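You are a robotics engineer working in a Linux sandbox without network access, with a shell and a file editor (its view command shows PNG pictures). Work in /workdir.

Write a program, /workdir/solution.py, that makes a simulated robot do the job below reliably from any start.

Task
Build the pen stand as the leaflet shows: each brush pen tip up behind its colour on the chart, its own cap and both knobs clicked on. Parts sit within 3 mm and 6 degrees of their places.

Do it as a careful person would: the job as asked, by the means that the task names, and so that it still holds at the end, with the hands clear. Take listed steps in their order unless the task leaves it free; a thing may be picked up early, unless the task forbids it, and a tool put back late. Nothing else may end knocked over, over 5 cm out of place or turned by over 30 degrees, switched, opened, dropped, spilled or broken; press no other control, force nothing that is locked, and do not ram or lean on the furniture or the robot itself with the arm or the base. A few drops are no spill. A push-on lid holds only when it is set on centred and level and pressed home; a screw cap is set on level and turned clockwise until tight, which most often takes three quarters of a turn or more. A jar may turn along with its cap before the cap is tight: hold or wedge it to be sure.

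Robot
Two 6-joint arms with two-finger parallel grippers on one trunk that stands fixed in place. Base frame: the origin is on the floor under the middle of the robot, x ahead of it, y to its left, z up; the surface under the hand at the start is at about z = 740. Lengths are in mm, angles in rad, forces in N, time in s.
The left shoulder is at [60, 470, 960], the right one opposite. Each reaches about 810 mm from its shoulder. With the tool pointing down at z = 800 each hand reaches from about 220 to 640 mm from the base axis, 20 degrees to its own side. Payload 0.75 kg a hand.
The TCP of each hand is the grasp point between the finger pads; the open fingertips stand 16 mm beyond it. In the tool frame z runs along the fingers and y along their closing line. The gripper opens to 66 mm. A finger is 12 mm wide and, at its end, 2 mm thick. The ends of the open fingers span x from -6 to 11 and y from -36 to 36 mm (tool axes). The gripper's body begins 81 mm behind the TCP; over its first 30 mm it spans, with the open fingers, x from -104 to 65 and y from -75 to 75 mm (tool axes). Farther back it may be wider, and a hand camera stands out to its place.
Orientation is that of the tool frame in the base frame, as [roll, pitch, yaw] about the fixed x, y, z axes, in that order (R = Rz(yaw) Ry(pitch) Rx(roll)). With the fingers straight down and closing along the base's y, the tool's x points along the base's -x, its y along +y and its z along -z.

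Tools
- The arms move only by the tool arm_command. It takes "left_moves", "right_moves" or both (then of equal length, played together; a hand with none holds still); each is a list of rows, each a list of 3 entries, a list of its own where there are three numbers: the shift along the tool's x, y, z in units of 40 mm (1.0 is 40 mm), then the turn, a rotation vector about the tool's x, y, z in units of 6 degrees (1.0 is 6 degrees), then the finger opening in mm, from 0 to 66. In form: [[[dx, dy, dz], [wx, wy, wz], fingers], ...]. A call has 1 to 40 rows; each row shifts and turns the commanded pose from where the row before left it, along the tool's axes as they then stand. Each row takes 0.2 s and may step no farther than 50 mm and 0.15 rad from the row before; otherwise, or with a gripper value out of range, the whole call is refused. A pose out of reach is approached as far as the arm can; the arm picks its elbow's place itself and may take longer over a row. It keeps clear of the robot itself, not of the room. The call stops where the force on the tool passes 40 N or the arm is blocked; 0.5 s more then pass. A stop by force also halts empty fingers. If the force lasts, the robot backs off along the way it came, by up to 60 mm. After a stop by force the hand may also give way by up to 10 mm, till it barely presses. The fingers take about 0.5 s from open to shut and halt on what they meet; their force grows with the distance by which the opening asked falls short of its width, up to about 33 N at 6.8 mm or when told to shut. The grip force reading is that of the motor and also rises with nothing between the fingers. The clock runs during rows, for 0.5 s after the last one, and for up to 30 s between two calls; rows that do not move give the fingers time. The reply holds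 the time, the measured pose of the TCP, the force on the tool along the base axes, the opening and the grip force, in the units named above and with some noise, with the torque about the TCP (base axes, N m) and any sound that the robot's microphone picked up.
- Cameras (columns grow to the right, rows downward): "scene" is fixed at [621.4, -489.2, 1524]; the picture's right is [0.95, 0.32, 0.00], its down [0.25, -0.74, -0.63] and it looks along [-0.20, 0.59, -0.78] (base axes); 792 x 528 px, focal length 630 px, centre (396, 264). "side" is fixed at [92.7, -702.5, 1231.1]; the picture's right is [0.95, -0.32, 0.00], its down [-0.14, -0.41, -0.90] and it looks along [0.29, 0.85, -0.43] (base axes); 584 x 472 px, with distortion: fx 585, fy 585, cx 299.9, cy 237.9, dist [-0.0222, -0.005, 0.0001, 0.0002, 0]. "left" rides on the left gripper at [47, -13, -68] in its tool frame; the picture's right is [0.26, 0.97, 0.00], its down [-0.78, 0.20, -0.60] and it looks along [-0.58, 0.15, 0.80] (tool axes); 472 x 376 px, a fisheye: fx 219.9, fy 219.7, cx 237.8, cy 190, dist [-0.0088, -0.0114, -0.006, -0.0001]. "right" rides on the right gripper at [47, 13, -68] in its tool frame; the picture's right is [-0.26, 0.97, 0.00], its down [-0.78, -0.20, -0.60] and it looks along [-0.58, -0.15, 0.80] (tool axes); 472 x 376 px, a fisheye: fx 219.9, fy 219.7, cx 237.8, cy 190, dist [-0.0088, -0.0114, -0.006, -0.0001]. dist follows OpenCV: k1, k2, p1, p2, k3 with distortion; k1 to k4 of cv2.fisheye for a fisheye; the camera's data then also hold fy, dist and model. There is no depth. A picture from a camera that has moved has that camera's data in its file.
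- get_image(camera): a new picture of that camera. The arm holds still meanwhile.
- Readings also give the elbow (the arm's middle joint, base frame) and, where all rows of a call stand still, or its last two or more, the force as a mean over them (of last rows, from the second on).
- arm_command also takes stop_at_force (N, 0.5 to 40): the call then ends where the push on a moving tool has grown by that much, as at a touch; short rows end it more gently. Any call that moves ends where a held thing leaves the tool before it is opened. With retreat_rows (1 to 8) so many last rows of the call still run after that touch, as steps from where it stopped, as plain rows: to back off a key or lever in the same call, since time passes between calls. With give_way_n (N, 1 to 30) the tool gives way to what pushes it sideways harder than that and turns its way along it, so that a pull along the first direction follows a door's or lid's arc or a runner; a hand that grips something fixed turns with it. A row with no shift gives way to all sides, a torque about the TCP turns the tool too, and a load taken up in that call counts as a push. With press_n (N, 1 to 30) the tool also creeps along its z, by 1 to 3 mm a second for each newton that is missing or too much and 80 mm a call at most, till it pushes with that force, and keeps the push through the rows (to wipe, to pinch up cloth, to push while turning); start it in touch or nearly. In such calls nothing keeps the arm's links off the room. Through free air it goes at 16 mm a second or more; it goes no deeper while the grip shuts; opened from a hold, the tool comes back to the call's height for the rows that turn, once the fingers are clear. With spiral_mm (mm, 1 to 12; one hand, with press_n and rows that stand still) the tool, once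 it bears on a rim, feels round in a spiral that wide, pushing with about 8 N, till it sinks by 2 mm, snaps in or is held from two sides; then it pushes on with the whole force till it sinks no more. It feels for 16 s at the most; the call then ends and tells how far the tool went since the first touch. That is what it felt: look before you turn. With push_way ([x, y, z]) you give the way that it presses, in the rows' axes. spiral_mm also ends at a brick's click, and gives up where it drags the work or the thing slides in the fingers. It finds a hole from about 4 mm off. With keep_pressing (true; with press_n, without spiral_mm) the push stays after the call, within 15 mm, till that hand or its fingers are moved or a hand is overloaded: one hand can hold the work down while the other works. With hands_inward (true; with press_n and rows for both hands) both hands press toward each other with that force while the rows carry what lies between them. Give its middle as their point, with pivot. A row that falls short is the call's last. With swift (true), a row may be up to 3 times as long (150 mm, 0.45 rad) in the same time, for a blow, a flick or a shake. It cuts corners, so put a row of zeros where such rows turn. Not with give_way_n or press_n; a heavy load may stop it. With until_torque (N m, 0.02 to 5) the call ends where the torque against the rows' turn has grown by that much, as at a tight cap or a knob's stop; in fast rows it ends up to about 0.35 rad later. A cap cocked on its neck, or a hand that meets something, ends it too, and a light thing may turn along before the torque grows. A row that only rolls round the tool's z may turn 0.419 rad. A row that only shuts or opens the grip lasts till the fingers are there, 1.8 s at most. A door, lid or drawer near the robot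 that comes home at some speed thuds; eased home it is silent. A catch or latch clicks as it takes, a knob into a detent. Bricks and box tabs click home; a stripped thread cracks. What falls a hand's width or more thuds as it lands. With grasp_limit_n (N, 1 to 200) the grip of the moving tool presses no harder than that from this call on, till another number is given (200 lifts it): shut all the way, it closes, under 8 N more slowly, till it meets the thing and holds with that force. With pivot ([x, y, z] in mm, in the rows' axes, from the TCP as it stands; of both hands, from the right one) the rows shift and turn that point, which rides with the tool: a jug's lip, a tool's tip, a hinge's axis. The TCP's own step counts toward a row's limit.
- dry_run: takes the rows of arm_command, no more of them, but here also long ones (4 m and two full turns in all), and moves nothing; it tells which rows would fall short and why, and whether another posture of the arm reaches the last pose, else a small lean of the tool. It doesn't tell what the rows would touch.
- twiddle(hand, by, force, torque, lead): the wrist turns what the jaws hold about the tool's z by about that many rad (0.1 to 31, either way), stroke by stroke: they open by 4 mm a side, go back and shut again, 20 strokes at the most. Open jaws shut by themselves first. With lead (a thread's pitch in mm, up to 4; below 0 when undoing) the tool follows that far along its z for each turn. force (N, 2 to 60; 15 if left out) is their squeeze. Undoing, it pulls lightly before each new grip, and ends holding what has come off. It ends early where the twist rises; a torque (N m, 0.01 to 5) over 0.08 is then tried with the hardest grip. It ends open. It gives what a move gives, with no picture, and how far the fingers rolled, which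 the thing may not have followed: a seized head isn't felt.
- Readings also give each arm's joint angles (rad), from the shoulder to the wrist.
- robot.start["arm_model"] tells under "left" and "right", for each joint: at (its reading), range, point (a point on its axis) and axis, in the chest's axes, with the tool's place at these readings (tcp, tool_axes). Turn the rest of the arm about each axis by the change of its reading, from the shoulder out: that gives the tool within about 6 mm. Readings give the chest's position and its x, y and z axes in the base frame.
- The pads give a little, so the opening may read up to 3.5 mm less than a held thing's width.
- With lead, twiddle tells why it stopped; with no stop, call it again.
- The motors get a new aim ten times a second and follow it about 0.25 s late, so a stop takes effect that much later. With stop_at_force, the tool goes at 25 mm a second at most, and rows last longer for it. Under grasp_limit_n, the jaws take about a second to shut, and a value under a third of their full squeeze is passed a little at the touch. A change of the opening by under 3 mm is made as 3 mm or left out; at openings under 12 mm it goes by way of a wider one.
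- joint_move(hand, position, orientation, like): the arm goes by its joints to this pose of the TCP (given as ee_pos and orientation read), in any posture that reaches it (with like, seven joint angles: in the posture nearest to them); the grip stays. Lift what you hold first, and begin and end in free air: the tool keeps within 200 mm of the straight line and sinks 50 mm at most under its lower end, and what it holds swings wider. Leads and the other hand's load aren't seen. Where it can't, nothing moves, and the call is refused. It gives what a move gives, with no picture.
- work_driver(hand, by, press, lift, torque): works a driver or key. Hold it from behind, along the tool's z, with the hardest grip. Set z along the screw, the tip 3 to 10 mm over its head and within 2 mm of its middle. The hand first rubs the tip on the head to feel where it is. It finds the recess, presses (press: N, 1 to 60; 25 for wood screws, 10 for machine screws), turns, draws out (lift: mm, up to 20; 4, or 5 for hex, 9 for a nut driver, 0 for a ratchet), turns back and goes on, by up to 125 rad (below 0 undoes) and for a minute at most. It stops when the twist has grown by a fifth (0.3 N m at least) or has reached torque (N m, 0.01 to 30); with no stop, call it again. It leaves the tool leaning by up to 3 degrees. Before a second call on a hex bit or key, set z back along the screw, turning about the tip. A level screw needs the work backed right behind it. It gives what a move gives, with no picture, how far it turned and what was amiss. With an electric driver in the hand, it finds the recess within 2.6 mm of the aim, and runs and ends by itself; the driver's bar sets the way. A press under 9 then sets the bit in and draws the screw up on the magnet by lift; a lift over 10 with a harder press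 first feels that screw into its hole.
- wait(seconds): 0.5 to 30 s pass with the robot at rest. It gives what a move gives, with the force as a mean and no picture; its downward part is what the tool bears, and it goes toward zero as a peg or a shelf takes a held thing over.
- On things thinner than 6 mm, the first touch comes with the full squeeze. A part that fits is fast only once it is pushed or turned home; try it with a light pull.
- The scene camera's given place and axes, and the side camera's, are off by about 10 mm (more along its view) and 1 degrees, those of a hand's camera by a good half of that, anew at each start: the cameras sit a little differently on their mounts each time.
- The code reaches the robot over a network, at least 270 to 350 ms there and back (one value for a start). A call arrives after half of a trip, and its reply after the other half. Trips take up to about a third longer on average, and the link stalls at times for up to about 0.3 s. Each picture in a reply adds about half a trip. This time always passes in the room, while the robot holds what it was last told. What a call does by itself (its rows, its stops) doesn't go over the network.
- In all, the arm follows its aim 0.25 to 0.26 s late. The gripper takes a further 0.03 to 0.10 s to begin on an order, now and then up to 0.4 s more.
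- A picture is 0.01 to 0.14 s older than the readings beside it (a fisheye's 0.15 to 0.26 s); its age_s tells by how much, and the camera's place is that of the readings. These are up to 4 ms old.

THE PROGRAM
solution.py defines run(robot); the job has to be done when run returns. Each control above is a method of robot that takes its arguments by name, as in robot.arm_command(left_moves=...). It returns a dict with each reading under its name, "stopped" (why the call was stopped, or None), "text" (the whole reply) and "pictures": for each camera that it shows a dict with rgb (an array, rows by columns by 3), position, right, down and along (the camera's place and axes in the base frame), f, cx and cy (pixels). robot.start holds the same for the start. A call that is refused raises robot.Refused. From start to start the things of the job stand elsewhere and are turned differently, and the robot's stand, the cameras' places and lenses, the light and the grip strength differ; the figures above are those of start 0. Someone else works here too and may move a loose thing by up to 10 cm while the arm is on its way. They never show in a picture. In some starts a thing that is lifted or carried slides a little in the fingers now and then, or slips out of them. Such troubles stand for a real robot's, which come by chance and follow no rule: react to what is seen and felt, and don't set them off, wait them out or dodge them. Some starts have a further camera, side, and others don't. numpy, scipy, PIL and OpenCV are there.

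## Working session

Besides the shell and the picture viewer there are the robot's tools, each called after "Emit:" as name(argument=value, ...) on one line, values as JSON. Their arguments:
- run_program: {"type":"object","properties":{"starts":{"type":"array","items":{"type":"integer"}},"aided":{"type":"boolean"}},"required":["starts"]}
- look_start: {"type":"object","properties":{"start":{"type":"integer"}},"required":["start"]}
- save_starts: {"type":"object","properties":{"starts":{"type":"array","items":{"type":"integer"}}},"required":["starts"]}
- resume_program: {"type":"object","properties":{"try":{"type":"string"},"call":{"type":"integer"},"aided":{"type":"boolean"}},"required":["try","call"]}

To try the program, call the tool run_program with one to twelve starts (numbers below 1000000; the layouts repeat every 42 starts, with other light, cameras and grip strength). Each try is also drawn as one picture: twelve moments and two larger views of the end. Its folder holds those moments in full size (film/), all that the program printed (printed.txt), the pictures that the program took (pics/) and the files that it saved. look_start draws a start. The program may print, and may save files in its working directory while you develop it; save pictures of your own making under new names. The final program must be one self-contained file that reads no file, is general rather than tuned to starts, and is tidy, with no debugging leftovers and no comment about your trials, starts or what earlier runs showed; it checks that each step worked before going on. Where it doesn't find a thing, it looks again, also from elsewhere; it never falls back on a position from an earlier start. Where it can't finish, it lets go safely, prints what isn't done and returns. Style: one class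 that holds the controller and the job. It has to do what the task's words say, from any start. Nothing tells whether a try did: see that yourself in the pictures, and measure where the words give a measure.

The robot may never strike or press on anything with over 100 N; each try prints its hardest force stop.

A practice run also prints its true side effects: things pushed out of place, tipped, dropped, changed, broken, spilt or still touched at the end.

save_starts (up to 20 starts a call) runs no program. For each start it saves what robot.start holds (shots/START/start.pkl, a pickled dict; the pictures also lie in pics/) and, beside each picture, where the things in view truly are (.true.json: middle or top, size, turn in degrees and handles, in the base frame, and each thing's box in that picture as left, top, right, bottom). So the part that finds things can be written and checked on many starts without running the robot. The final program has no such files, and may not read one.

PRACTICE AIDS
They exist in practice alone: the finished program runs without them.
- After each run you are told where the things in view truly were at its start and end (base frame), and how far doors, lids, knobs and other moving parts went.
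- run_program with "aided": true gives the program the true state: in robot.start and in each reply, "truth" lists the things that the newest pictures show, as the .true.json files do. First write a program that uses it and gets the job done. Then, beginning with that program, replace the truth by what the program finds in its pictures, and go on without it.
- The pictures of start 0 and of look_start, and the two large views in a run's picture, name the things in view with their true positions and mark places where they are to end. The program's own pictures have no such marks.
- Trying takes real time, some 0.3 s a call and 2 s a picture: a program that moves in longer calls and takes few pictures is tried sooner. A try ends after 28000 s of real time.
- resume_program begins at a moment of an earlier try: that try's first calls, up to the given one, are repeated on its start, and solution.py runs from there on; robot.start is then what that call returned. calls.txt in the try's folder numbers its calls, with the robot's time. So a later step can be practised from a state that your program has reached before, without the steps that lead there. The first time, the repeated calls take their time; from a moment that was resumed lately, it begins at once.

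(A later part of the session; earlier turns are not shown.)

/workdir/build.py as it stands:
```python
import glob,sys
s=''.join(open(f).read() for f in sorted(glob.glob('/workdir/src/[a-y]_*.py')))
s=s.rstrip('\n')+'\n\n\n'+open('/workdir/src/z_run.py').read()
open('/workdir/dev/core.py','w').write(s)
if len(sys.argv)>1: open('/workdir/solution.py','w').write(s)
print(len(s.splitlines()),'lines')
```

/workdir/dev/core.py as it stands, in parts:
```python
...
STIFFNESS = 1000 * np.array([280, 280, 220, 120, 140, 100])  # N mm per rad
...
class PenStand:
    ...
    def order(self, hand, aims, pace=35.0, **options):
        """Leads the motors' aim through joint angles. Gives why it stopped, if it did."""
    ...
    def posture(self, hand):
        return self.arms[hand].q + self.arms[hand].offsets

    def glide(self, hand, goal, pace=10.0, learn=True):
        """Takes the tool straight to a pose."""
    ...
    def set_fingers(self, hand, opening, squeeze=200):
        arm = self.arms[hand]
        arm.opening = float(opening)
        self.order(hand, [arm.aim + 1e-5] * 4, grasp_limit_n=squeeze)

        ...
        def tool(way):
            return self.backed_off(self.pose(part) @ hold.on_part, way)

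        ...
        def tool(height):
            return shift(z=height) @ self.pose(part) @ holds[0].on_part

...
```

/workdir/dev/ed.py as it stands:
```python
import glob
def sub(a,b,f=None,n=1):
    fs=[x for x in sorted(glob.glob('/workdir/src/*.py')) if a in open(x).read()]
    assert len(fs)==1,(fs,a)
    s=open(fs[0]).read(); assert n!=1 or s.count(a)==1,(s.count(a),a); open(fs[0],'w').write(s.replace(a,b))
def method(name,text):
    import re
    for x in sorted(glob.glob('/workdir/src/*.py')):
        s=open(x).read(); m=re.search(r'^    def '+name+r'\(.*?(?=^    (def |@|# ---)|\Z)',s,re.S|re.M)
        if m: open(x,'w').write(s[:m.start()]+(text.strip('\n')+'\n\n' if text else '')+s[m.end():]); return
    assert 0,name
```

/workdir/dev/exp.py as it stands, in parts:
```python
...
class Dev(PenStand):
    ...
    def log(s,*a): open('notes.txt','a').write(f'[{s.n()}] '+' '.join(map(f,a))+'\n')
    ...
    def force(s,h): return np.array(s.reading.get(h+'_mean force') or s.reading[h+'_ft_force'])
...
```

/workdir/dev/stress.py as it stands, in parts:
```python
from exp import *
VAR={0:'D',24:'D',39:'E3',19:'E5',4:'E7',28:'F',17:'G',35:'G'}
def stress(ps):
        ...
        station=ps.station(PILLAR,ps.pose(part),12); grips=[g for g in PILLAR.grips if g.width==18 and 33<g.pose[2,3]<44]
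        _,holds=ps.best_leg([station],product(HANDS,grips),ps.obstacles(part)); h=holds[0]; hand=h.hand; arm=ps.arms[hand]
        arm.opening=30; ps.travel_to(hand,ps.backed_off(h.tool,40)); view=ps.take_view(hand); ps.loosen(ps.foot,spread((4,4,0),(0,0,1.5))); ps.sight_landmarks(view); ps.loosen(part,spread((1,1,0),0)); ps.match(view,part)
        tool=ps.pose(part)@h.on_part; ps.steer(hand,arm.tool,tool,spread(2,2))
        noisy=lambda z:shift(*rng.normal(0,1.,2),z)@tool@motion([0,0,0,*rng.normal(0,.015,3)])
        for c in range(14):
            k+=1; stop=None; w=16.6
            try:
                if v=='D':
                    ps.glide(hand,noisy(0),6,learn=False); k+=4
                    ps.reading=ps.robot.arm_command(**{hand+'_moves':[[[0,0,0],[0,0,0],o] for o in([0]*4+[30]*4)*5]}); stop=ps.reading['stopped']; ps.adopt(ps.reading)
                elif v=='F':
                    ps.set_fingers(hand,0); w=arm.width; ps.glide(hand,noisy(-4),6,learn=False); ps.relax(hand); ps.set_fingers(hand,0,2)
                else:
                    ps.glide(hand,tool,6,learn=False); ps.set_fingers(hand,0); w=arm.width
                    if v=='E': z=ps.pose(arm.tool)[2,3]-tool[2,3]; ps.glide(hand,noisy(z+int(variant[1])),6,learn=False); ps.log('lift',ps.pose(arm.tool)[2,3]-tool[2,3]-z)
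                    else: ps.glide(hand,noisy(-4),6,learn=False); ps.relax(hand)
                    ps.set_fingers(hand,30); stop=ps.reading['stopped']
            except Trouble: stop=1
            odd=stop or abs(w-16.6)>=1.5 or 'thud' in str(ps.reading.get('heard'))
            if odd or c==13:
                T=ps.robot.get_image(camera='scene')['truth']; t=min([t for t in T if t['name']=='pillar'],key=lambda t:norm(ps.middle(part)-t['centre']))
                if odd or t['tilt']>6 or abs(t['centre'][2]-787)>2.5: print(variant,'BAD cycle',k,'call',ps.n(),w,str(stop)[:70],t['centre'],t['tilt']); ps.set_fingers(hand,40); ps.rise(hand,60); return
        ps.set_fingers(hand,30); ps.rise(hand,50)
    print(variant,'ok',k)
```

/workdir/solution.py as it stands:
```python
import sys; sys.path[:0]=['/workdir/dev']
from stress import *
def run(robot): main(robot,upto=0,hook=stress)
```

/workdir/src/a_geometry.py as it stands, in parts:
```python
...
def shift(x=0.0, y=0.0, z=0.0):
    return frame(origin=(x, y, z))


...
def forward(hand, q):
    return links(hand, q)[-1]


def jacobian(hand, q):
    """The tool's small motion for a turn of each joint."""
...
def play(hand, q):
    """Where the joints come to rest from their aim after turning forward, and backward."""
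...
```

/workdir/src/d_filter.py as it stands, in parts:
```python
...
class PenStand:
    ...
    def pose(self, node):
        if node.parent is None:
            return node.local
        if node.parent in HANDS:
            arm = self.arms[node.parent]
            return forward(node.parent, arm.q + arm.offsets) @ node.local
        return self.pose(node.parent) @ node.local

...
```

Emit:
run_program(starts=[0,24,39,19,4,28,17,35], aided=true)

```text
start 0: the program ran to its end; ended at 945 s after 256 calls; force stops 0; side effects: none; picture: runs/031_start0/film.png
truly, at the start (base frame, mm): pen stand foot middle [468.0, 84.0, 752.0], turned -91.0 degrees; pillar middle [360.0, -270.0, 776.0], turned 94.0 degrees; pillar middle [529.0, -232.0, 776.0], turned -72.0 degrees; pen deck middle [371.0, -77.0, 756.0], turned -88.0 degrees; colour chart middle [559.0, 287.0, 765.0], turned -86.0 degrees; red brush pen middle [318.0, 236.0, 759.0], turned -78.0 degrees; orange brush pen middle [296.0, 342.0, 759.0], turned -78.0 degrees; yellow brush pen middle [332.0, 165.0, 759.0], turned -78.0 degrees; green brush pen middle [303.0, 307.0, 759.0], turned -78.0 degrees; blue brush pen middle [289.0, 377.0, 759.0], turned -78.0 degrees; purple brush pen middle [325.0, 200.0, 759.0], turned -78.0 degrees; pink brush pen middle [311.0, 271.0, 759.0], turned -78.0 degrees; pillar knob middle [530.0, -108.0, 765.0], turned -93.0 degrees; pillar knob middle [526.0, -168.0, 765.0], turned -93.0 degrees; red brush pen cap middle [272.0, -7.0, 768.0], turned -97.0 degrees; orange brush pen cap middle [272.0, -121.0, 758.0], turned 157.0 degrees
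truly, at the end (base frame, mm): pen stand foot middle [468.0, 84.0, 752.0], turned -91.0 degrees; pillar middle [360.0, -270.0, 776.0], turned 94.0 degrees; pillar middle [517.0, 283.0, 749.0], turned -165.0 degrees; pen deck middle [371.0, -77.0, 756.0], turned -88.0 degrees; colour chart middle [559.0, 287.0, 765.0], turned -86.0 degrees; red brush pen middle [318.0, 236.0, 759.0], turned -78.0 degrees; orange brush pen middle [296.0, 342.0, 759.0], turned -78.0 degrees; yellow brush pen middle [332.0, 165.0, 759.0], turned -78.0 degrees; green brush pen middle [303.0, 307.0, 759.0], turned -78.0 degrees; blue brush pen middle [289.0, 377.0, 759.0], turned -78.0 degrees; purple brush pen middle [325.0, 200.0, 759.0], turned -78.0 degrees; pink brush pen middle [311.0, 271.0, 759.0], turned -78.0 degrees; pillar knob middle [530.0, -108.0, 765.0], turned -93.0 degrees; pillar knob middle [526.0, -168.0, 765.0], turned -93.0 degrees; red brush pen cap middle [272.0, -7.0, 768.0], turned -97.0 degrees; orange brush pen cap middle [272.0, -121.0, 758.0], turned 157.0 degrees
D BAD cycle 280 call 254 16.6 None [517.0, 283.0, 749.0] 90
calls 256 real 754 robot 638 cpu 46 MB 362

start 24: the program ran to its end; ended at 1070 s after 258 calls; force stops 0; side effects: none; picture: runs/031_start24/film.png
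truly, at the start (base frame, mm): pen stand foot middle [561.0, 92.0, 752.0], turned -94.0 degrees; pillar middle [453.0, -312.0, 776.0], turned -96.0 degrees; pillar middle [640.0, 87.0, 776.0], turned -150.0 degrees; pen deck middle [462.0, -89.0, 756.0], turned -89.0 degrees; colour chart middle [662.0, 269.0, 765.0], turned -91.0 degrees; red brush pen middle [415.0, 176.0, 759.0], turned -100.0 degrees; orange brush pen middle [434.0, 282.0, 759.0], turned -100.0 degrees; yellow brush pen middle [401.0, 104.0, 759.0], turned -100.0 degrees; green brush pen middle [428.0, 247.0, 759.0], turned -100.0 degrees; blue brush pen middle [440.0, 317.0, 759.0], turned -100.0 degrees; purple brush pen middle [408.0, 140.0, 759.0], turned -100.0 degrees; pink brush pen middle [421.0, 210.0, 759.0], turned -100.0 degrees; pillar knob middle [596.0, -143.0, 765.0], turned -120.0 degrees; pillar knob middle [566.0, -195.0, 765.0], turned -120.0 degrees; red brush pen cap middle [381.0, -74.0, 768.0], turned -89.0 degrees; orange brush pen cap middle [383.0, -194.0, 768.0], turned -89.0 degrees
truly, at the end (base frame, mm): pen stand foot middle [562.0, 90.0, 752.0], turned -95.0 degrees; pillar middle [453.0, -312.0, 776.0], turned -96.0 degrees; pillar middle [580.0, 220.0, 787.0], turned -84.0 degrees; pen deck middle [462.0, -89.0, 756.0], turned -89.0 degrees; colour chart middle [662.0, 269.0, 765.0], turned -91.0 degrees; red brush pen middle [415.0, 176.0, 759.0], turned -100.0 degrees; orange brush pen middle [434.0, 282.0, 759.0], turned -100.0 degrees; yellow brush pen middle [401.0, 104.0, 759.0], turned -100.0 degrees; green brush pen middle [428.0, 247.0, 759.0], turned -100.0 degrees; blue brush pen middle [440.0, 317.0, 759.0], turned -100.0 degrees; purple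 brush pen middle [408.0, 140.0, 759.0], turned -100.0 degrees; pink brush pen middle [421.0, 210.0, 759.0], turned -100.0 degrees; pillar knob middle [596.0, -143.0, 765.0], turned -120.0 degrees; pillar knob middle [566.0, -195.0, 765.0], turned -120.0 degrees; red brush pen cap middle [381.0, -74.0, 768.0], turned -89.0 degrees; orange brush pen cap middle [383.0, -194.0, 768.0], turned -89.0 degrees
D ok 350
calls 258 real 845 robot 733 cpu 41 MB 326

start 39: the program ran to its end; ended at 317 s after 162 calls; force stops 0; side effects: none; picture: runs/031_start39/film.png
truly, at the start (base frame, mm): pen stand foot middle [566.0, 120.0, 752.0], turned -88.0 degrees; pillar middle [560.0, -77.0, 776.0], turned -84.0 degrees; pillar middle [652.0, -25.0, 776.0], turned 167.0 degrees; pen deck middle [447.0, -133.0, 756.0], turned -76.0 degrees; colour chart middle [652.0, 197.0, 765.0], turned -87.0 degrees; red brush pen middle [399.0, 190.0, 759.0], turned -104.0 degrees; orange brush pen middle [425.0, 295.0, 759.0], turned -104.0 degrees; yellow brush pen middle [380.0, 120.0, 759.0], turned -104.0 degrees; green brush pen middle [416.0, 260.0, 759.0], turned -104.0 degrees; blue brush pen middle [434.0, 329.0, 759.0], turned -104.0 degrees; purple brush pen middle [389.0, 155.0, 759.0], turned -104.0 degrees; pink brush pen middle [407.0, 224.0, 759.0], turned -104.0 degrees; pillar knob middle [567.0, -180.0, 765.0], turned -70.0 degrees; pillar knob middle [587.0, -237.0, 765.0], turned -70.0 degrees; red brush pen cap middle [327.0, -80.0, 758.0], turned 112.0 degrees; orange brush pen cap middle [352.0, -208.0, 768.0], turned -87.0 degrees
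truly, at the end (base frame, mm): pen stand foot middle [564.0, 124.0, 752.0], turned -87.0 degrees; pillar middle [560.0, -77.0, 776.0], turned -84.0 degrees; pillar middle [698.0, 80.0, 749.0], turned 35.0 degrees; pen deck middle [447.0, -133.0, 756.0], turned -76.0 degrees; colour chart middle [653.0, 197.0, 765.0], turned -87.0 degrees; red brush pen middle [399.0, 190.0, 759.0], turned -104.0 degrees; orange brush pen middle [425.0, 295.0, 759.0], turned -104.0 degrees; yellow brush pen middle [380.0, 120.0, 759.0], turned -104.0 degrees; green brush pen middle [416.0, 260.0, 759.0], turned -104.0 degrees; blue brush pen middle [434.0, 329.0, 759.0], turned -104.0 degrees; purple brush pen middle [389.0, 155.0, 759.0], turned -104.0 degrees; pink brush pen middle [407.0, 224.0, 759.0], turned -104.0 degrees; pillar knob middle [567.0, -180.0, 765.0], turned -70.0 degrees; pillar knob middle [587.0, -237.0, 765.0], turned -70.0 degrees; red brush pen cap middle [327.0, -80.0, 758.0], turned 112.0 degrees; orange brush pen cap middle [352.0, -208.0, 768.0], turned -87.0 degrees
E3 BAD cycle 11 call 160 16.5 None [698.0, 80.0, 749.0] 90
calls 162 real 338 robot 221 cpu 42 MB 305

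start 19: the program ran to its end; ended at 273 s after 133 calls; force stops 0; side effects: none; picture: runs/031_start19/film.png
truly, at the start (base frame, mm): pen stand foot middle [565.0, 100.0, 752.0], turned -89.0 degrees; pillar middle [517.0, -305.0, 776.0], turned -81.0 degrees; pillar middle [660.0, -302.0, 776.0], turned -94.0 degrees; pen deck middle [470.0, -129.0, 756.0], turned -85.0 degrees; colour chart middle [677.0, 214.0, 765.0], turned -91.0 degrees; red brush pen middle [412.0, 188.0, 759.0], turned -107.0 degrees; orange brush pen middle [443.0, 292.0, 759.0], turned -107.0 degrees; yellow brush pen middle [391.0, 118.0, 759.0], turned -107.0 degrees; green brush pen middle [433.0, 257.0, 759.0], turned -107.0 degrees; blue brush pen middle [454.0, 325.0, 759.0], turned -107.0 degrees; purple brush pen middle [401.0, 153.0, 759.0], turned -107.0 degrees; pink brush pen middle [422.0, 222.0, 759.0], turned -107.0 degrees; pillar knob middle [571.0, -143.0, 765.0], turned -78.0 degrees; pillar knob middle [584.0, -201.0, 765.0], turned -78.0 degrees; red brush pen cap middle [379.0, -85.0, 758.0], turned 162.0 degrees; orange brush pen cap middle [359.0, -204.0, 768.0], turned -91.0 degrees
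truly, at the end (base frame, mm): pen stand foot middle [563.0, 101.0, 752.0], turned -88.0 degrees; pillar middle [517.0, -305.0, 776.0], turned -81.0 degrees; pillar middle [636.0, 232.0, 749.0], turned 35.0 degrees; pen deck middle [470.0, -129.0, 756.0], turned -85.0 degrees; colour chart middle [677.0, 214.0, 765.0], turned -91.0 degrees; red brush pen middle [412.0, 188.0, 759.0], turned -107.0 degrees; orange brush pen middle [443.0, 292.0, 759.0], turned -107.0 degrees; yellow brush pen middle [391.0, 118.0, 759.0], turned -107.0 degrees; green brush pen middle [433.0, 257.0, 759.0], turned -107.0 degrees; blue brush pen middle [454.0, 325.0, 759.0], turned -107.0 degrees; purple brush pen middle [401.0, 153.0, 759.0], turned -107.0 degrees; pink brush pen middle [422.0, 222.0, 759.0], turned -107.0 degrees; pillar knob middle [571.0, -143.0, 765.0], turned -78.0 degrees; pillar knob middle [584.0, -201.0, 765.0], turned -78.0 degrees; red brush pen cap middle [379.0, -85.0, 758.0], turned 162.0 degrees; orange brush pen cap middle [359.0, -204.0, 768.0], turned -91.0 degrees
E5 BAD cycle 5 call 131 0.0 None [636.0, 232.0, 749.0] 90
calls 133 real 287 robot 181 cpu 45 MB 366

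start 4: the program ran to its end; ended at 311 s after 139 calls; force stops 1, the hardest at 326 N; side effects: theatre wall l tipped; theatre wall r tipped; theatre knob2 tipped; pen chart holder tipped; pen rest tipped; pen pillar1 on the floor; picture: runs/031_start4/film.png
truly, at the start (base frame, mm): pen stand foot middle [469.0, -38.0, 752.0], turned -86.0 degrees; pillar middle [249.0, -345.0, 776.0], turned -110.0 degrees; pillar middle [397.0, -320.0, 776.0], turned -118.0 degrees; pen deck middle [354.0, -135.0, 756.0], turned -93.0 degrees; colour chart middle [574.0, 144.0, 765.0], turned -90.0 degrees; red brush pen middle [324.0, 131.0, 759.0], turned -80.0 degrees; orange brush pen middle [305.0, 237.0, 759.0], turned -80.0 degrees; yellow brush pen middle [337.0, 59.0, 759.0], turned -80.0 degrees; green brush pen middle [311.0, 202.0, 759.0], turned -80.0 degrees; blue brush pen middle [299.0, 272.0, 759.0], turned -80.0 degrees; purple brush pen middle [331.0, 94.0, 759.0], turned -80.0 degrees; pink brush pen middle [318.0, 165.0, 759.0], turned -80.0 degrees; pillar knob middle [452.0, -249.0, 765.0], turned -88.0 degrees; pillar knob middle [454.0, -309.0, 765.0], turned -88.0 degrees; red brush pen cap middle [268.0, -92.0, 768.0], turned -90.0 degrees; orange brush pen cap middle [254.0, -205.0, 758.0], turned 40.0 degrees
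truly, at the end (base frame, mm): 
E7 BAD cycle 6 call 137 16.6 stopped in row 1 (left hand): the force on the tool passed its limit a [249.0, -345.0, 776.0] 0
calls 139 real 353 robot 234 cpu 43 MB 337

start 28: the program ran to its end; ended at 1037 s after 650 calls; force stops 0; side effects: none; picture: runs/031_start28/film.png
truly, at the start (base frame, mm): pen stand foot middle [528.0, 8.0, 752.0], turned -89.0 degrees; pillar middle [682.0, -211.0, 776.0], turned -43.0 degrees; pillar middle [430.0, 61.0, 776.0], turned 59.0 degrees; pen deck middle [404.0, -191.0, 756.0], turned -85.0 degrees; colour chart middle [607.0, 214.0, 765.0], turned -89.0 degrees; red brush pen middle [371.0, 210.0, 759.0], turned -92.0 degrees; orange brush pen middle [375.0, 318.0, 759.0], turned -92.0 degrees; yellow brush pen middle [368.0, 137.0, 759.0], turned -92.0 degrees; green brush pen middle [374.0, 282.0, 759.0], turned -92.0 degrees; blue brush pen middle [376.0, 353.0, 759.0], turned -92.0 degrees; purple brush pen middle [370.0, 173.0, 759.0], turned -92.0 degrees; pink brush pen middle [372.0, 245.0, 759.0], turned -92.0 degrees; pillar knob middle [491.0, -228.0, 765.0], turned -61.0 degrees; pillar knob middle [520.0, -280.0, 765.0], turned -61.0 degrees; red brush pen cap middle [307.0, -97.0, 768.0], turned -88.0 degrees; orange brush pen cap middle [319.0, -203.0, 758.0], turned -101.0 degrees
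truly, at the end (base frame, mm): pen stand foot middle [526.0, 9.0, 752.0], turned -88.0 degrees; pillar middle [682.0, -211.0, 776.0], turned -43.0 degrees; pillar middle [531.0, 139.0, 787.0], turned 80.0 degrees; pen deck middle [404.0, -191.0, 756.0], turned -85.0 degrees; colour chart middle [607.0, 214.0, 765.0], turned -89.0 degrees; red brush pen middle [371.0, 210.0, 759.0], turned -92.0 degrees; orange brush pen middle [375.0, 318.0, 759.0], turned -92.0 degrees; yellow brush pen middle [368.0, 137.0, 759.0], turned -92.0 degrees; green brush pen middle [374.0, 282.0, 759.0], turned -92.0 degrees; blue brush pen middle [376.0, 353.0, 759.0], turned -92.0 degrees; purple brush pen middle [370.0, 173.0, 759.0], turned -92.0 degrees; pink brush pen middle [372.0, 245.0, 759.0], turned -92.0 degrees; pillar knob middle [491.0, -228.0, 765.0], turned -61.0 degrees; pillar knob middle [520.0, -280.0, 765.0], turned -61.0 degrees; red brush pen cap middle [307.0, -97.0, 768.0], turned -88.0 degrees; orange brush pen cap middle [319.0, -203.0, 758.0], turned -101.0 degrees
F ok 126
calls 650 real 1017 robot 910 cpu 42 MB 331

start 17: the program ran to its end; ended at 317 s after 166 calls; force stops 0; side effects: none; picture: runs/031_start17/film.png
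truly, at the start (base frame, mm): pen stand foot middle [525.0, 25.0, 752.0], turned -90.0 degrees; pillar middle [394.0, 44.0, 776.0], turned 62.0 degrees; pillar middle [616.0, -98.0, 776.0], turned -148.0 degrees; pen deck middle [404.0, -139.0, 756.0], turned -90.0 degrees; colour chart middle [628.0, 241.0, 765.0], turned -77.0 degrees; red brush pen middle [382.0, 177.0, 759.0], turned -104.0 degrees; orange brush pen middle [409.0, 281.0, 759.0], turned -104.0 degrees; yellow brush pen middle [364.0, 106.0, 759.0], turned -104.0 degrees; green brush pen middle [400.0, 246.0, 759.0], turned -104.0 degrees; blue brush pen middle [418.0, 315.0, 759.0], turned -104.0 degrees; purple brush pen middle [373.0, 141.0, 759.0], turned -104.0 degrees; pink brush pen middle [391.0, 211.0, 759.0], turned -104.0 degrees; pillar knob middle [498.0, -198.0, 765.0], turned -89.0 degrees; pillar knob middle [499.0, -258.0, 765.0], turned -89.0 degrees; red brush pen cap middle [315.0, -155.0, 758.0], turned 58.0 degrees; orange brush pen cap middle [297.0, -267.0, 768.0], turned -94.0 degrees
truly, at the end (base frame, mm): pen stand foot middle [525.0, 25.0, 752.0], turned -90.0 degrees; pillar middle [531.0, 91.0, 786.0], turned 78.0 degrees; pillar middle [616.0, -98.0, 776.0], turned -148.0 degrees; pen deck middle [404.0, -139.0, 756.0], turned -90.0 degrees; colour chart middle [628.0, 241.0, 765.0], turned -77.0 degrees; red brush pen middle [382.0, 177.0, 759.0], turned -104.0 degrees; orange brush pen middle [409.0, 281.0, 759.0], turned -104.0 degrees; yellow brush pen middle [364.0, 106.0, 759.0], turned -104.0 degrees; green brush pen middle [400.0, 246.0, 759.0], turned -104.0 degrees; blue brush pen middle [418.0, 315.0, 759.0], turned -104.0 degrees; purple brush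 pen middle [373.0, 141.0, 759.0], turned -104.0 degrees; pink brush pen middle [391.0, 211.0, 759.0], turned -104.0 degrees; pillar knob middle [498.0, -198.0, 765.0], turned -89.0 degrees; pillar knob middle [499.0, -258.0, 765.0], turned -89.0 degrees; red brush pen cap middle [315.0, -155.0, 758.0], turned 58.0 degrees; orange brush pen cap middle [297.0, -267.0, 768.0], turned -94.0 degrees
G BAD cycle 14 call 164 16.6 None [531.0, 91.0, 786.0] 11
calls 166 real 345 robot 222 cpu 50 MB 363

start 35: the program ran to its end; ended at 311 s after 161 calls; force stops 0; side effects: none; picture: runs/031_start35/film.png
truly, at the start (base frame, mm): pen stand foot middle [561.0, -52.0, 752.0], turned -94.0 degrees; pillar middle [500.0, -382.0, 776.0], turned 158.0 degrees; pillar middle [511.0, -236.0, 776.0], turned -172.0 degrees; pen deck middle [441.0, -197.0, 756.0], turned -91.0 degrees; colour chart middle [648.0, 102.0, 765.0], turned -93.0 degrees; red brush pen middle [384.0, 74.0, 759.0], turned -95.0 degrees; orange brush pen middle [393.0, 182.0, 759.0], turned -95.0 degrees; yellow brush pen middle [378.0, 1.0, 759.0], turned -95.0 degrees; green brush pen middle [390.0, 146.0, 759.0], turned -95.0 degrees; blue brush pen middle [396.0, 217.0, 759.0], turned -95.0 degrees; purple brush pen middle [381.0, 37.0, 759.0], turned -95.0 degrees; pink brush pen middle [387.0, 109.0, 759.0], turned -95.0 degrees; pillar knob middle [563.0, -342.0, 765.0], turned -83.0 degrees; pillar knob middle [570.0, -401.0, 765.0], turned -83.0 degrees; red brush pen cap middle [356.0, -199.0, 768.0], turned -84.0 degrees; orange brush pen cap middle [317.0, -325.0, 748.0], turned -2.0 degrees
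truly, at the end (base frame, mm): pen stand foot middle [562.0, -53.0, 752.0], turned -94.0 degrees; pillar middle [500.0, -382.0, 776.0], turned 158.0 degrees; pillar middle [572.0, 9.0, 786.0], turned -79.0 degrees; pen deck middle [441.0, -197.0, 756.0], turned -91.0 degrees; colour chart middle [648.0, 102.0, 765.0], turned -93.0 degrees; red brush pen middle [384.0, 74.0, 759.0], turned -95.0 degrees; orange brush pen middle [393.0, 182.0, 759.0], turned -95.0 degrees; yellow brush pen middle [378.0, 1.0, 759.0], turned -95.0 degrees; green brush pen middle [390.0, 146.0, 759.0], turned -95.0 degrees; blue brush pen middle [396.0, 217.0, 759.0], turned -95.0 degrees; purple brush pen middle [381.0, 37.0, 759.0], turned -95.0 degrees; pink brush pen middle [387.0, 109.0, 759.0], turned -95.0 degrees; pillar knob middle [563.0, -342.0, 765.0], turned -83.0 degrees; pillar knob middle [570.0, -401.0, 765.0], turned -83.0 degrees; red brush pen cap middle [356.0, -199.0, 768.0], turned -84.0 degrees; orange brush pen cap middle [317.0, -325.0, 748.0], turned -2.0 degrees
G BAD cycle 14 call 159 16.6 None [572.0, 9.0, 786.0] 10
calls 161 real 340 robot 224 cpu 44 MB 362
```

```bash
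cd /workdir; cat > /tmp/e3.py <<'E'
import sys; sys.path[:0]=['/workdir/dev']
from ed import *
method('push','''
    def pressing(self, hand, force):
        """The aim past where the soft joints are that presses down, and what friction adds."""
        arm, q = self.arms[hand], self.posture(hand)
        torques = jacobian(hand, q)[:3].T @ forward(hand, q)[2, :3] * -force
        ahead, back = play(hand, q) + arm.more_play
        return (arm.q - (ahead + back) / 2 + torques / STIFFNESS,
                np.tanh(torques / 500) * (back - ahead) / 2)

    def push(self, hand, force):
        """Presses straight down on what the tool touches."""
        slack, full = self.pressing(hand, 0)[0], sum(self.pressing(hand, force))
        self.order(hand, [*np.linspace(slack, full, 7), full, full, *np.linspace(full, slack, 4)[:3]])
        self.relax(hand)
''')
method('relax','''
    def relax(self, hand, force=0.0):
        """Aims the motors at where the arm is, so that it bears down with no more than a force."""
        self.order(hand, [self.pressing(hand, force)[0]] * 2)
''')
E
python3 /tmp/e3.py; python3 build.py; python3 - <<'E'
s=open('/workdir/dev/stress.py').read()
s=s.replace("VAR={0:'D',24:'D',39:'E3',19:'E5',4:'E7',28:'F',17:'G',35:'G'}","VAR={0:'P1',24:'P1',39:'P2',19:'P2',4:'P3',28:'P4',17:'P4',35:'P3'}")
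a=s.index("                if v=='D':"); b=s.index("            except Trouble")
s=s[:a]+'''                ps.glide(hand,shift(z=1)@tool,6,learn=False); ps.set_fingers(hand,0); w=arm.width; z0=ps.pose(arm.tool)[2,3]; dz=z0-tool[2,3]
                ps.glide(hand,noisy(dz+5),6,learn=False); z=[ps.pose(arm.tool)[2,3]-z0]; goal=noisy(dz-3)
                ps.glide(hand,goal,6,learn=False); z.append(ps.pose(arm.tool)[2,3]-z0)
                if z[-1]>0.3: ps.glide(hand,shift(z=-1)@goal,6,learn=False); z.append(ps.pose(arm.tool)[2,3]-z0)
                if variant in('P3','P4'): ps.relax(hand,3 if variant=='P3' else 5); z.append(ps.pose(arm.tool)[2,3]-z0)
                if variant in('P2','P3'): ps.set_fingers(hand,0,2); z.append(ps.pose(arm.tool)[2,3]-z0)
                ps.set_fingers(hand,30); stop=ps.reading['stopped']; z.append(ps.pose(arm.tool)[2,3]-z0); ps.log('z',np.array(z))
'''+s[b:]
s=s.replace('t0+800','t0+950')
open('/workdir/dev/stress.py','w').write(s)
E
```

```text
2085 lines
```

Emit:
run_program(starts=[0,24,39,19,4,28,17,35], aided=true)

```text
start 0: the program ran to its end; ended at 1228 s after 731 calls; force stops 0; side effects: none; picture: runs/032_start0/film.png
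truly, at the start (base frame, mm): pen stand foot middle [468.0, 84.0, 752.0], turned -91.0 degrees; pillar middle [360.0, -270.0, 776.0], turned 94.0 degrees; pillar middle [529.0, -232.0, 776.0], turned -72.0 degrees; pen deck middle [371.0, -77.0, 756.0], turned -88.0 degrees; colour chart middle [559.0, 287.0, 765.0], turned -86.0 degrees; red brush pen middle [318.0, 236.0, 759.0], turned -78.0 degrees; orange brush pen middle [296.0, 342.0, 759.0], turned -78.0 degrees; yellow brush pen middle [332.0, 165.0, 759.0], turned -78.0 degrees; green brush pen middle [303.0, 307.0, 759.0], turned -78.0 degrees; blue brush pen middle [289.0, 377.0, 759.0], turned -78.0 degrees; purple brush pen middle [325.0, 200.0, 759.0], turned -78.0 degrees; pink brush pen middle [311.0, 271.0, 759.0], turned -78.0 degrees; pillar knob middle [530.0, -108.0, 765.0], turned -93.0 degrees; pillar knob middle [526.0, -168.0, 765.0], turned -93.0 degrees; red brush pen cap middle [272.0, -7.0, 768.0], turned -97.0 degrees; orange brush pen cap middle [272.0, -121.0, 758.0], turned 157.0 degrees
truly, at the end (base frame, mm): pen stand foot middle [472.0, 88.0, 752.0], turned -92.0 degrees; pillar middle [360.0, -270.0, 776.0], turned 94.0 degrees; pillar middle [484.0, 218.0, 787.0], turned -29.0 degrees; pen deck middle [371.0, -77.0, 756.0], turned -88.0 degrees; colour chart middle [559.0, 287.0, 765.0], turned -86.0 degrees; red brush pen middle [318.0, 236.0, 759.0], turned -78.0 degrees; orange brush pen middle [296.0, 342.0, 759.0], turned -78.0 degrees; yellow brush pen middle [332.0, 165.0, 759.0], turned -78.0 degrees; green brush pen middle [303.0, 307.0, 759.0], turned -78.0 degrees; blue brush pen middle [289.0, 377.0, 759.0], turned -78.0 degrees; purple brush pen middle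 [325.0, 200.0, 759.0], turned -78.0 degrees; pink brush pen middle [311.0, 271.0, 759.0], turned -78.0 degrees; pillar knob middle [530.0, -108.0, 765.0], turned -93.0 degrees; pillar knob middle [526.0, -168.0, 765.0], turned -93.0 degrees; red brush pen cap middle [272.0, -7.0, 768.0], turned -97.0 degrees; orange brush pen cap middle [272.0, -121.0, 758.0], turned 157.0 degrees
P1 ok 112
calls 731 real 1052 robot 935 cpu 52 MB 364

start 24: the program ran to its end; ended at 1001 s after 613 calls; force stops 1, the hardest at 257 N; side effects: none; picture: runs/032_start24/film.png
truly, at the start (base frame, mm): pen stand foot middle [561.0, 92.0, 752.0], turned -94.0 degrees; pillar middle [453.0, -312.0, 776.0], turned -96.0 degrees; pillar middle [640.0, 87.0, 776.0], turned -150.0 degrees; pen deck middle [462.0, -89.0, 756.0], turned -89.0 degrees; colour chart middle [662.0, 269.0, 765.0], turned -91.0 degrees; red brush pen middle [415.0, 176.0, 759.0], turned -100.0 degrees; orange brush pen middle [434.0, 282.0, 759.0], turned -100.0 degrees; yellow brush pen middle [401.0, 104.0, 759.0], turned -100.0 degrees; green brush pen middle [428.0, 247.0, 759.0], turned -100.0 degrees; blue brush pen middle [440.0, 317.0, 759.0], turned -100.0 degrees; purple brush pen middle [408.0, 140.0, 759.0], turned -100.0 degrees; pink brush pen middle [421.0, 210.0, 759.0], turned -100.0 degrees; pillar knob middle [596.0, -143.0, 765.0], turned -120.0 degrees; pillar knob middle [566.0, -195.0, 765.0], turned -120.0 degrees; red brush pen cap middle [381.0, -74.0, 768.0], turned -89.0 degrees; orange brush pen cap middle [383.0, -194.0, 768.0], turned -89.0 degrees
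truly, at the end (base frame, mm): pen stand foot middle [602.0, 79.0, 752.0], turned -109.0 degrees; pillar middle [453.0, -312.0, 776.0], turned -96.0 degrees; pillar middle [633.0, 236.0, 776.0], turned 75.0 degrees; pen deck middle [462.0, -89.0, 756.0], turned -89.0 degrees; colour chart middle [707.0, 259.0, 765.0], turned -83.0 degrees; red brush pen middle [415.0, 176.0, 759.0], turned -100.0 degrees; orange brush pen middle [434.0, 282.0, 759.0], turned -100.0 degrees; yellow brush pen middle [401.0, 104.0, 759.0], turned -100.0 degrees; green brush pen middle [428.0, 247.0, 759.0], turned -100.0 degrees; blue brush pen middle [440.0, 317.0, 759.0], turned -100.0 degrees; purple brush pen middle [408.0, 140.0, 759.0], turned -100.0 degrees; pink brush pen middle [421.0, 210.0, 759.0], turned -100.0 degrees; pillar knob middle [596.0, -143.0, 765.0], turned -120.0 degrees; pillar knob middle [566.0, -195.0, 765.0], turned -120.0 degrees; red brush pen cap middle [381.0, -74.0, 768.0], turned -89.0 degrees; orange brush pen cap middle [383.0, -194.0, 768.0], turned -89.0 degrees
P1 BAD cycle 96 call 611 16.4 stopped in row 1 (left hand): the force on the tool passed its limit a [653.0, 203.0, 787.0] 2
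calls 613 real 886 robot 775 cpu 41 MB 331

start 39: the program ran to its end; ended at 1301 s after 765 calls; force stops 0; side effects: none; picture: runs/032_start39/film.png
truly, at the start (base frame, mm): pen stand foot middle [566.0, 120.0, 752.0], turned -88.0 degrees; pillar middle [560.0, -77.0, 776.0], turned -84.0 degrees; pillar middle [652.0, -25.0, 776.0], turned 167.0 degrees; pen deck middle [447.0, -133.0, 756.0], turned -76.0 degrees; colour chart middle [652.0, 197.0, 765.0], turned -87.0 degrees; red brush pen middle [399.0, 190.0, 759.0], turned -104.0 degrees; orange brush pen middle [425.0, 295.0, 759.0], turned -104.0 degrees; yellow brush pen middle [380.0, 120.0, 759.0], turned -104.0 degrees; green brush pen middle [416.0, 260.0, 759.0], turned -104.0 degrees; blue brush pen middle [434.0, 329.0, 759.0], turned -104.0 degrees; purple brush pen middle [389.0, 155.0, 759.0], turned -104.0 degrees; pink brush pen middle [407.0, 224.0, 759.0], turned -104.0 degrees; pillar knob middle [567.0, -180.0, 765.0], turned -70.0 degrees; pillar knob middle [587.0, -237.0, 765.0], turned -70.0 degrees; red brush pen cap middle [327.0, -80.0, 758.0], turned 112.0 degrees; orange brush pen cap middle [352.0, -208.0, 768.0], turned -87.0 degrees
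truly, at the end (base frame, mm): pen stand foot middle [558.0, 128.0, 752.0], turned -85.0 degrees; pillar middle [560.0, -77.0, 776.0], turned -84.0 degrees; pillar middle [554.0, 259.0, 787.0], turned 179.0 degrees; pen deck middle [447.0, -133.0, 756.0], turned -76.0 degrees; colour chart middle [652.0, 197.0, 765.0], turned -87.0 degrees; red brush pen middle [399.0, 190.0, 759.0], turned -104.0 degrees; orange brush pen middle [425.0, 295.0, 759.0], turned -104.0 degrees; yellow brush pen middle [380.0, 120.0, 759.0], turned -104.0 degrees; green brush pen middle [416.0, 260.0, 759.0], turned -104.0 degrees; blue brush pen middle [434.0, 329.0, 759.0], turned -104.0 degrees; purple brush pen middle [389.0, 155.0, 759.0], turned -104.0 degrees; pink brush pen middle [407.0, 224.0, 759.0], turned -104.0 degrees; pillar knob middle [567.0, -180.0, 765.0], turned -70.0 degrees; pillar knob middle [587.0, -237.0, 765.0], turned -70.0 degrees; red brush pen cap middle [327.0, -80.0, 758.0], turned 112.0 degrees; orange brush pen cap middle [352.0, -208.0, 768.0], turned -87.0 degrees
P2 ok 98
calls 765 real 1147 robot 1026 cpu 48 MB 365

start 19: the program ran to its end; ended at 543 s after 290 calls; force stops 0; side effects: none; picture: runs/032_start19/film.png
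truly, at the start (base frame, mm): pen stand foot middle [565.0, 100.0, 752.0], turned -89.0 degrees; pillar middle [517.0, -305.0, 776.0], turned -81.0 degrees; pillar middle [660.0, -302.0, 776.0], turned -94.0 degrees; pen deck middle [470.0, -129.0, 756.0], turned -85.0 degrees; colour chart middle [677.0, 214.0, 765.0], turned -91.0 degrees; red brush pen middle [412.0, 188.0, 759.0], turned -107.0 degrees; orange brush pen middle [443.0, 292.0, 759.0], turned -107.0 degrees; yellow brush pen middle [391.0, 118.0, 759.0], turned -107.0 degrees; green brush pen middle [433.0, 257.0, 759.0], turned -107.0 degrees; blue brush pen middle [454.0, 325.0, 759.0], turned -107.0 degrees; purple brush pen middle [401.0, 153.0, 759.0], turned -107.0 degrees; pink brush pen middle [422.0, 222.0, 759.0], turned -107.0 degrees; pillar knob middle [571.0, -143.0, 765.0], turned -78.0 degrees; pillar knob middle [584.0, -201.0, 765.0], turned -78.0 degrees; red brush pen cap middle [379.0, -85.0, 758.0], turned 162.0 degrees; orange brush pen cap middle [359.0, -204.0, 768.0], turned -91.0 degrees
truly, at the end (base frame, mm): pen stand foot middle [564.0, 101.0, 752.0], turned -88.0 degrees; pillar middle [517.0, -305.0, 776.0], turned -81.0 degrees; pillar middle [503.0, 253.0, 749.0], turned -155.0 degrees; pen deck middle [470.0, -129.0, 756.0], turned -85.0 degrees; colour chart middle [677.0, 214.0, 765.0], turned -91.0 degrees; red brush pen middle [412.0, 188.0, 759.0], turned -107.0 degrees; orange brush pen middle [443.0, 292.0, 759.0], turned -107.0 degrees; yellow brush pen middle [391.0, 118.0, 759.0], turned -107.0 degrees; green brush pen middle [433.0, 256.0, 759.0], turned -108.0 degrees; blue brush pen middle [454.0, 325.0, 759.0], turned -107.0 degrees;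 purple brush pen middle [401.0, 153.0, 759.0], turned -107.0 degrees; pink brush pen middle [422.0, 222.0, 759.0], turned -107.0 degrees; pillar knob middle [571.0, -143.0, 765.0], turned -78.0 degrees; pillar knob middle [584.0, -201.0, 765.0], turned -78.0 degrees; red brush pen cap middle [379.0, -85.0, 758.0], turned 162.0 degrees; orange brush pen cap middle [359.0, -204.0, 768.0], turned -91.0 degrees
112 the right hand has met something
P2 BAD cycle 22 call 288 0.0 None [503.0, 253.0, 749.0] 90
calls 290 real 511 robot 399 cpu 49 MB 369

start 4: the program ran to its end; ended at 250 s after 114 calls; force stops 0; side effects: none; picture: runs/032_start4/film.png
truly, at the start (base frame, mm): pen stand foot middle [469.0, -38.0, 752.0], turned -86.0 degrees; pillar middle [249.0, -345.0, 776.0], turned -110.0 degrees; pillar middle [397.0, -320.0, 776.0], turned -118.0 degrees; pen deck middle [354.0, -135.0, 756.0], turned -93.0 degrees; colour chart middle [574.0, 144.0, 765.0], turned -90.0 degrees; red brush pen middle [324.0, 131.0, 759.0], turned -80.0 degrees; orange brush pen middle [305.0, 237.0, 759.0], turned -80.0 degrees; yellow brush pen middle [337.0, 59.0, 759.0], turned -80.0 degrees; green brush pen middle [311.0, 202.0, 759.0], turned -80.0 degrees; blue brush pen middle [299.0, 272.0, 759.0], turned -80.0 degrees; purple brush pen middle [331.0, 94.0, 759.0], turned -80.0 degrees; pink brush pen middle [318.0, 165.0, 759.0], turned -80.0 degrees; pillar knob middle [452.0, -249.0, 765.0], turned -88.0 degrees; pillar knob middle [454.0, -309.0, 765.0], turned -88.0 degrees; red brush pen cap middle [268.0, -92.0, 768.0], turned -90.0 degrees; orange brush pen cap middle [254.0, -205.0, 758.0], turned 40.0 degrees
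truly, at the end (base frame, mm): pen stand foot middle [468.0, -38.0, 752.0], turned -86.0 degrees; pillar middle [249.0, -345.0, 776.0], turned -110.0 degrees; pillar middle [554.0, -3.0, 749.0], turned 79.0 degrees; pen deck middle [354.0, -135.0, 756.0], turned -93.0 degrees; colour chart middle [574.0, 144.0, 765.0], turned -90.0 degrees; red brush pen middle [324.0, 131.0, 759.0], turned -80.0 degrees; orange brush pen middle [305.0, 237.0, 759.0], turned -80.0 degrees; yellow brush pen middle [337.0, 59.0, 759.0], turned -80.0 degrees; green brush pen middle [311.0, 202.0, 759.0], turned -80.0 degrees; blue brush pen middle [299.0, 272.0, 759.0], turned -80.0 degrees; purple brush pen middle [331.0, 94.0, 759.0], turned -80.0 degrees; pink brush pen middle [318.0, 165.0, 759.0], turned -80.0 degrees; pillar knob middle [452.0, -249.0, 765.0], turned -88.0 degrees; pillar knob middle [454.0, -309.0, 765.0], turned -88.0 degrees; red brush pen cap middle [268.0, -92.0, 768.0], turned -90.0 degrees; orange brush pen cap middle [254.0, -205.0, 758.0], turned 40.0 degrees
P3 BAD cycle 3 call 112 0.0 None [554.0, -3.0, 749.0] 90
calls 114 real 272 robot 157 cpu 42 MB 334

start 28: the program ran to its end; ended at 1086 s after 651 calls; force stops 0; side effects: none; picture: runs/032_start28/film.png
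truly, at the start (base frame, mm): pen stand foot middle [528.0, 8.0, 752.0], turned -89.0 degrees; pillar middle [682.0, -211.0, 776.0], turned -43.0 degrees; pillar middle [430.0, 61.0, 776.0], turned 59.0 degrees; pen deck middle [404.0, -191.0, 756.0], turned -85.0 degrees; colour chart middle [607.0, 214.0, 765.0], turned -89.0 degrees; red brush pen middle [371.0, 210.0, 759.0], turned -92.0 degrees; orange brush pen middle [375.0, 318.0, 759.0], turned -92.0 degrees; yellow brush pen middle [368.0, 137.0, 759.0], turned -92.0 degrees; green brush pen middle [374.0, 282.0, 759.0], turned -92.0 degrees; blue brush pen middle [376.0, 353.0, 759.0], turned -92.0 degrees; purple brush pen middle [370.0, 173.0, 759.0], turned -92.0 degrees; pink brush pen middle [372.0, 245.0, 759.0], turned -92.0 degrees; pillar knob middle [491.0, -228.0, 765.0], turned -61.0 degrees; pillar knob middle [520.0, -280.0, 765.0], turned -61.0 degrees; red brush pen cap middle [307.0, -97.0, 768.0], turned -88.0 degrees; orange brush pen cap middle [319.0, -203.0, 758.0], turned -101.0 degrees
truly, at the end (base frame, mm): pen stand foot middle [522.0, 19.0, 752.0], turned -87.0 degrees; pillar middle [682.0, -211.0, 776.0], turned -43.0 degrees; pillar middle [579.0, 140.0, 749.0], turned -170.0 degrees; pen deck middle [404.0, -191.0, 756.0], turned -85.0 degrees; colour chart middle [607.0, 214.0, 765.0], turned -89.0 degrees; red brush pen middle [371.0, 210.0, 759.0], turned -92.0 degrees; orange brush pen middle [375.0, 318.0, 759.0], turned -92.0 degrees; yellow brush pen middle [368.0, 137.0, 759.0], turned -92.0 degrees; green brush pen middle [374.0, 282.0, 759.0], turned -92.0 degrees; blue brush pen middle [376.0, 353.0, 759.0], turned -92.0 degrees; purple brush pen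 middle [370.0, 173.0, 759.0], turned -92.0 degrees; pink brush pen middle [372.0, 245.0, 759.0], turned -92.0 degrees; pillar knob middle [491.0, -228.0, 765.0], turned -61.0 degrees; pillar knob middle [520.0, -280.0, 765.0], turned -61.0 degrees; red brush pen cap middle [307.0, -97.0, 768.0], turned -88.0 degrees; orange brush pen cap middle [319.0, -203.0, 758.0], turned -101.0 degrees
P4 BAD cycle 83 call 649 0.0 None [579.0, 140.0, 749.0] 90
calls 651 real 940 robot 830 cpu 43 MB 327

start 17: the program ran to its end; ended at 226 s after 109 calls; force stops 0; side effects: none; picture: runs/032_start17/film.png
truly, at the start (base frame, mm): pen stand foot middle [525.0, 25.0, 752.0], turned -90.0 degrees; pillar middle [394.0, 44.0, 776.0], turned 62.0 degrees; pillar middle [616.0, -98.0, 776.0], turned -148.0 degrees; pen deck middle [404.0, -139.0, 756.0], turned -90.0 degrees; colour chart middle [628.0, 241.0, 765.0], turned -77.0 degrees; red brush pen middle [382.0, 177.0, 759.0], turned -104.0 degrees; orange brush pen middle [409.0, 281.0, 759.0], turned -104.0 degrees; yellow brush pen middle [364.0, 106.0, 759.0], turned -104.0 degrees; green brush pen middle [400.0, 246.0, 759.0], turned -104.0 degrees; blue brush pen middle [418.0, 315.0, 759.0], turned -104.0 degrees; purple brush pen middle [373.0, 141.0, 759.0], turned -104.0 degrees; pink brush pen middle [391.0, 211.0, 759.0], turned -104.0 degrees; pillar knob middle [498.0, -198.0, 765.0], turned -89.0 degrees; pillar knob middle [499.0, -258.0, 765.0], turned -89.0 degrees; red brush pen cap middle [315.0, -155.0, 758.0], turned 58.0 degrees; orange brush pen cap middle [297.0, -267.0, 768.0], turned -94.0 degrees
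truly, at the end (base frame, mm): pen stand foot middle [525.0, 26.0, 752.0], turned -90.0 degrees; pillar middle [637.0, -92.0, 749.0], turned -128.0 degrees; pillar middle [616.0, -98.0, 776.0], turned -148.0 degrees; pen deck middle [404.0, -139.0, 756.0], turned -90.0 degrees; colour chart middle [628.0, 241.0, 765.0], turned -77.0 degrees; red brush pen middle [382.0, 177.0, 759.0], turned -104.0 degrees; orange brush pen middle [409.0, 281.0, 759.0], turned -104.0 degrees; yellow brush pen middle [364.0, 106.0, 759.0], turned -104.0 degrees; green brush pen middle [400.0, 246.0, 759.0], turned -104.0 degrees; blue brush pen middle [418.0, 315.0, 759.0], turned -104.0 degrees; purple brush pen middle [373.0, 141.0, 759.0], turned -104.0 degrees; pink brush pen middle [391.0, 211.0, 759.0], turned -104.0 degrees; pillar knob middle [498.0, -198.0, 765.0], turned -89.0 degrees; pillar knob middle [499.0, -258.0, 765.0], turned -89.0 degrees; red brush pen cap middle [315.0, -155.0, 758.0], turned 58.0 degrees; orange brush pen cap middle [297.0, -267.0, 768.0], turned -94.0 degrees
P4 BAD cycle 3 call 107 16.6 None [699.0, -14.0, 749.0] 89
calls 109 real 266 robot 143 cpu 48 MB 349

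start 35: the program ran to its end; ended at 341 s after 163 calls; force stops 1, the hardest at 302 N; side effects: pen chart holder tipped; kit paint blue tipped; pen foot on the floor; pen deck rest on the floor; pen deck on the floor; pen cap pegs on the floor; picture: runs/032_start35/film.png
truly, at the start (base frame, mm): pen stand foot middle [561.0, -52.0, 752.0], turned -94.0 degrees; pillar middle [500.0, -382.0, 776.0], turned 158.0 degrees; pillar middle [511.0, -236.0, 776.0], turned -172.0 degrees; pen deck middle [441.0, -197.0, 756.0], turned -91.0 degrees; colour chart middle [648.0, 102.0, 765.0], turned -93.0 degrees; red brush pen middle [384.0, 74.0, 759.0], turned -95.0 degrees; orange brush pen middle [393.0, 182.0, 759.0], turned -95.0 degrees; yellow brush pen middle [378.0, 1.0, 759.0], turned -95.0 degrees; green brush pen middle [390.0, 146.0, 759.0], turned -95.0 degrees; blue brush pen middle [396.0, 217.0, 759.0], turned -95.0 degrees; purple brush pen middle [381.0, 37.0, 759.0], turned -95.0 degrees; pink brush pen middle [387.0, 109.0, 759.0], turned -95.0 degrees; pillar knob middle [563.0, -342.0, 765.0], turned -83.0 degrees; pillar knob middle [570.0, -401.0, 765.0], turned -83.0 degrees; red brush pen cap middle [356.0, -199.0, 768.0], turned -84.0 degrees; orange brush pen cap middle [317.0, -325.0, 748.0], turned -2.0 degrees
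truly, at the end (base frame, mm): pen stand foot middle [-94.0, -1143.0, 12.0], turned 167.0 degrees; pillar middle [348.0, -1198.0, 749.0], turned -50.0 degrees; pillar middle [697.0, 514.0, 749.0], turned 85.0 degrees; pen deck middle [-105.0, -838.0, 4.0], turned -4.0 degrees; colour chart middle [685.0, 102.0, 765.0], turned -93.0 degrees; red brush pen middle [260.0, 45.0, 765.0], turned 150.0 degrees; orange brush pen middle [390.0, -59.0, 752.0], turned -177.0 degrees; yellow brush pen middle [392.0, -644.0, 7.0], turned -57.0 degrees; green brush pen middle [346.0, -24.0, 754.0], turned 167.0 degrees; blue brush pen middle [597.0, 89.0, 747.0], turned -172.0 degrees; purple brush pen middle [428.0, 181.0, 7.0], turned 168.0 degrees; pink brush pen middle [307.0, 26.0, 766.0], turned -13.0 degrees; pillar knob middle [633.0, -885.0, 749.0], turned -155.0 degrees; pillar knob middle [689.0, -467.0, 749.0], turned -23.0 degrees; red brush pen cap middle [362.0, -1034.0, 8.0], turned 54.0 degrees; orange brush pen cap middle [-592.0, -1313.0, 8.0], turned 90.0 degrees
P3 BAD cycle 7 call 161 16.6 stopped in row 3 (left hand): the force on the tool passed its limit a [697.0, 511.0, 749.0] 90
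calls 163 real 370 robot 250 cpu 48 MB 370
```

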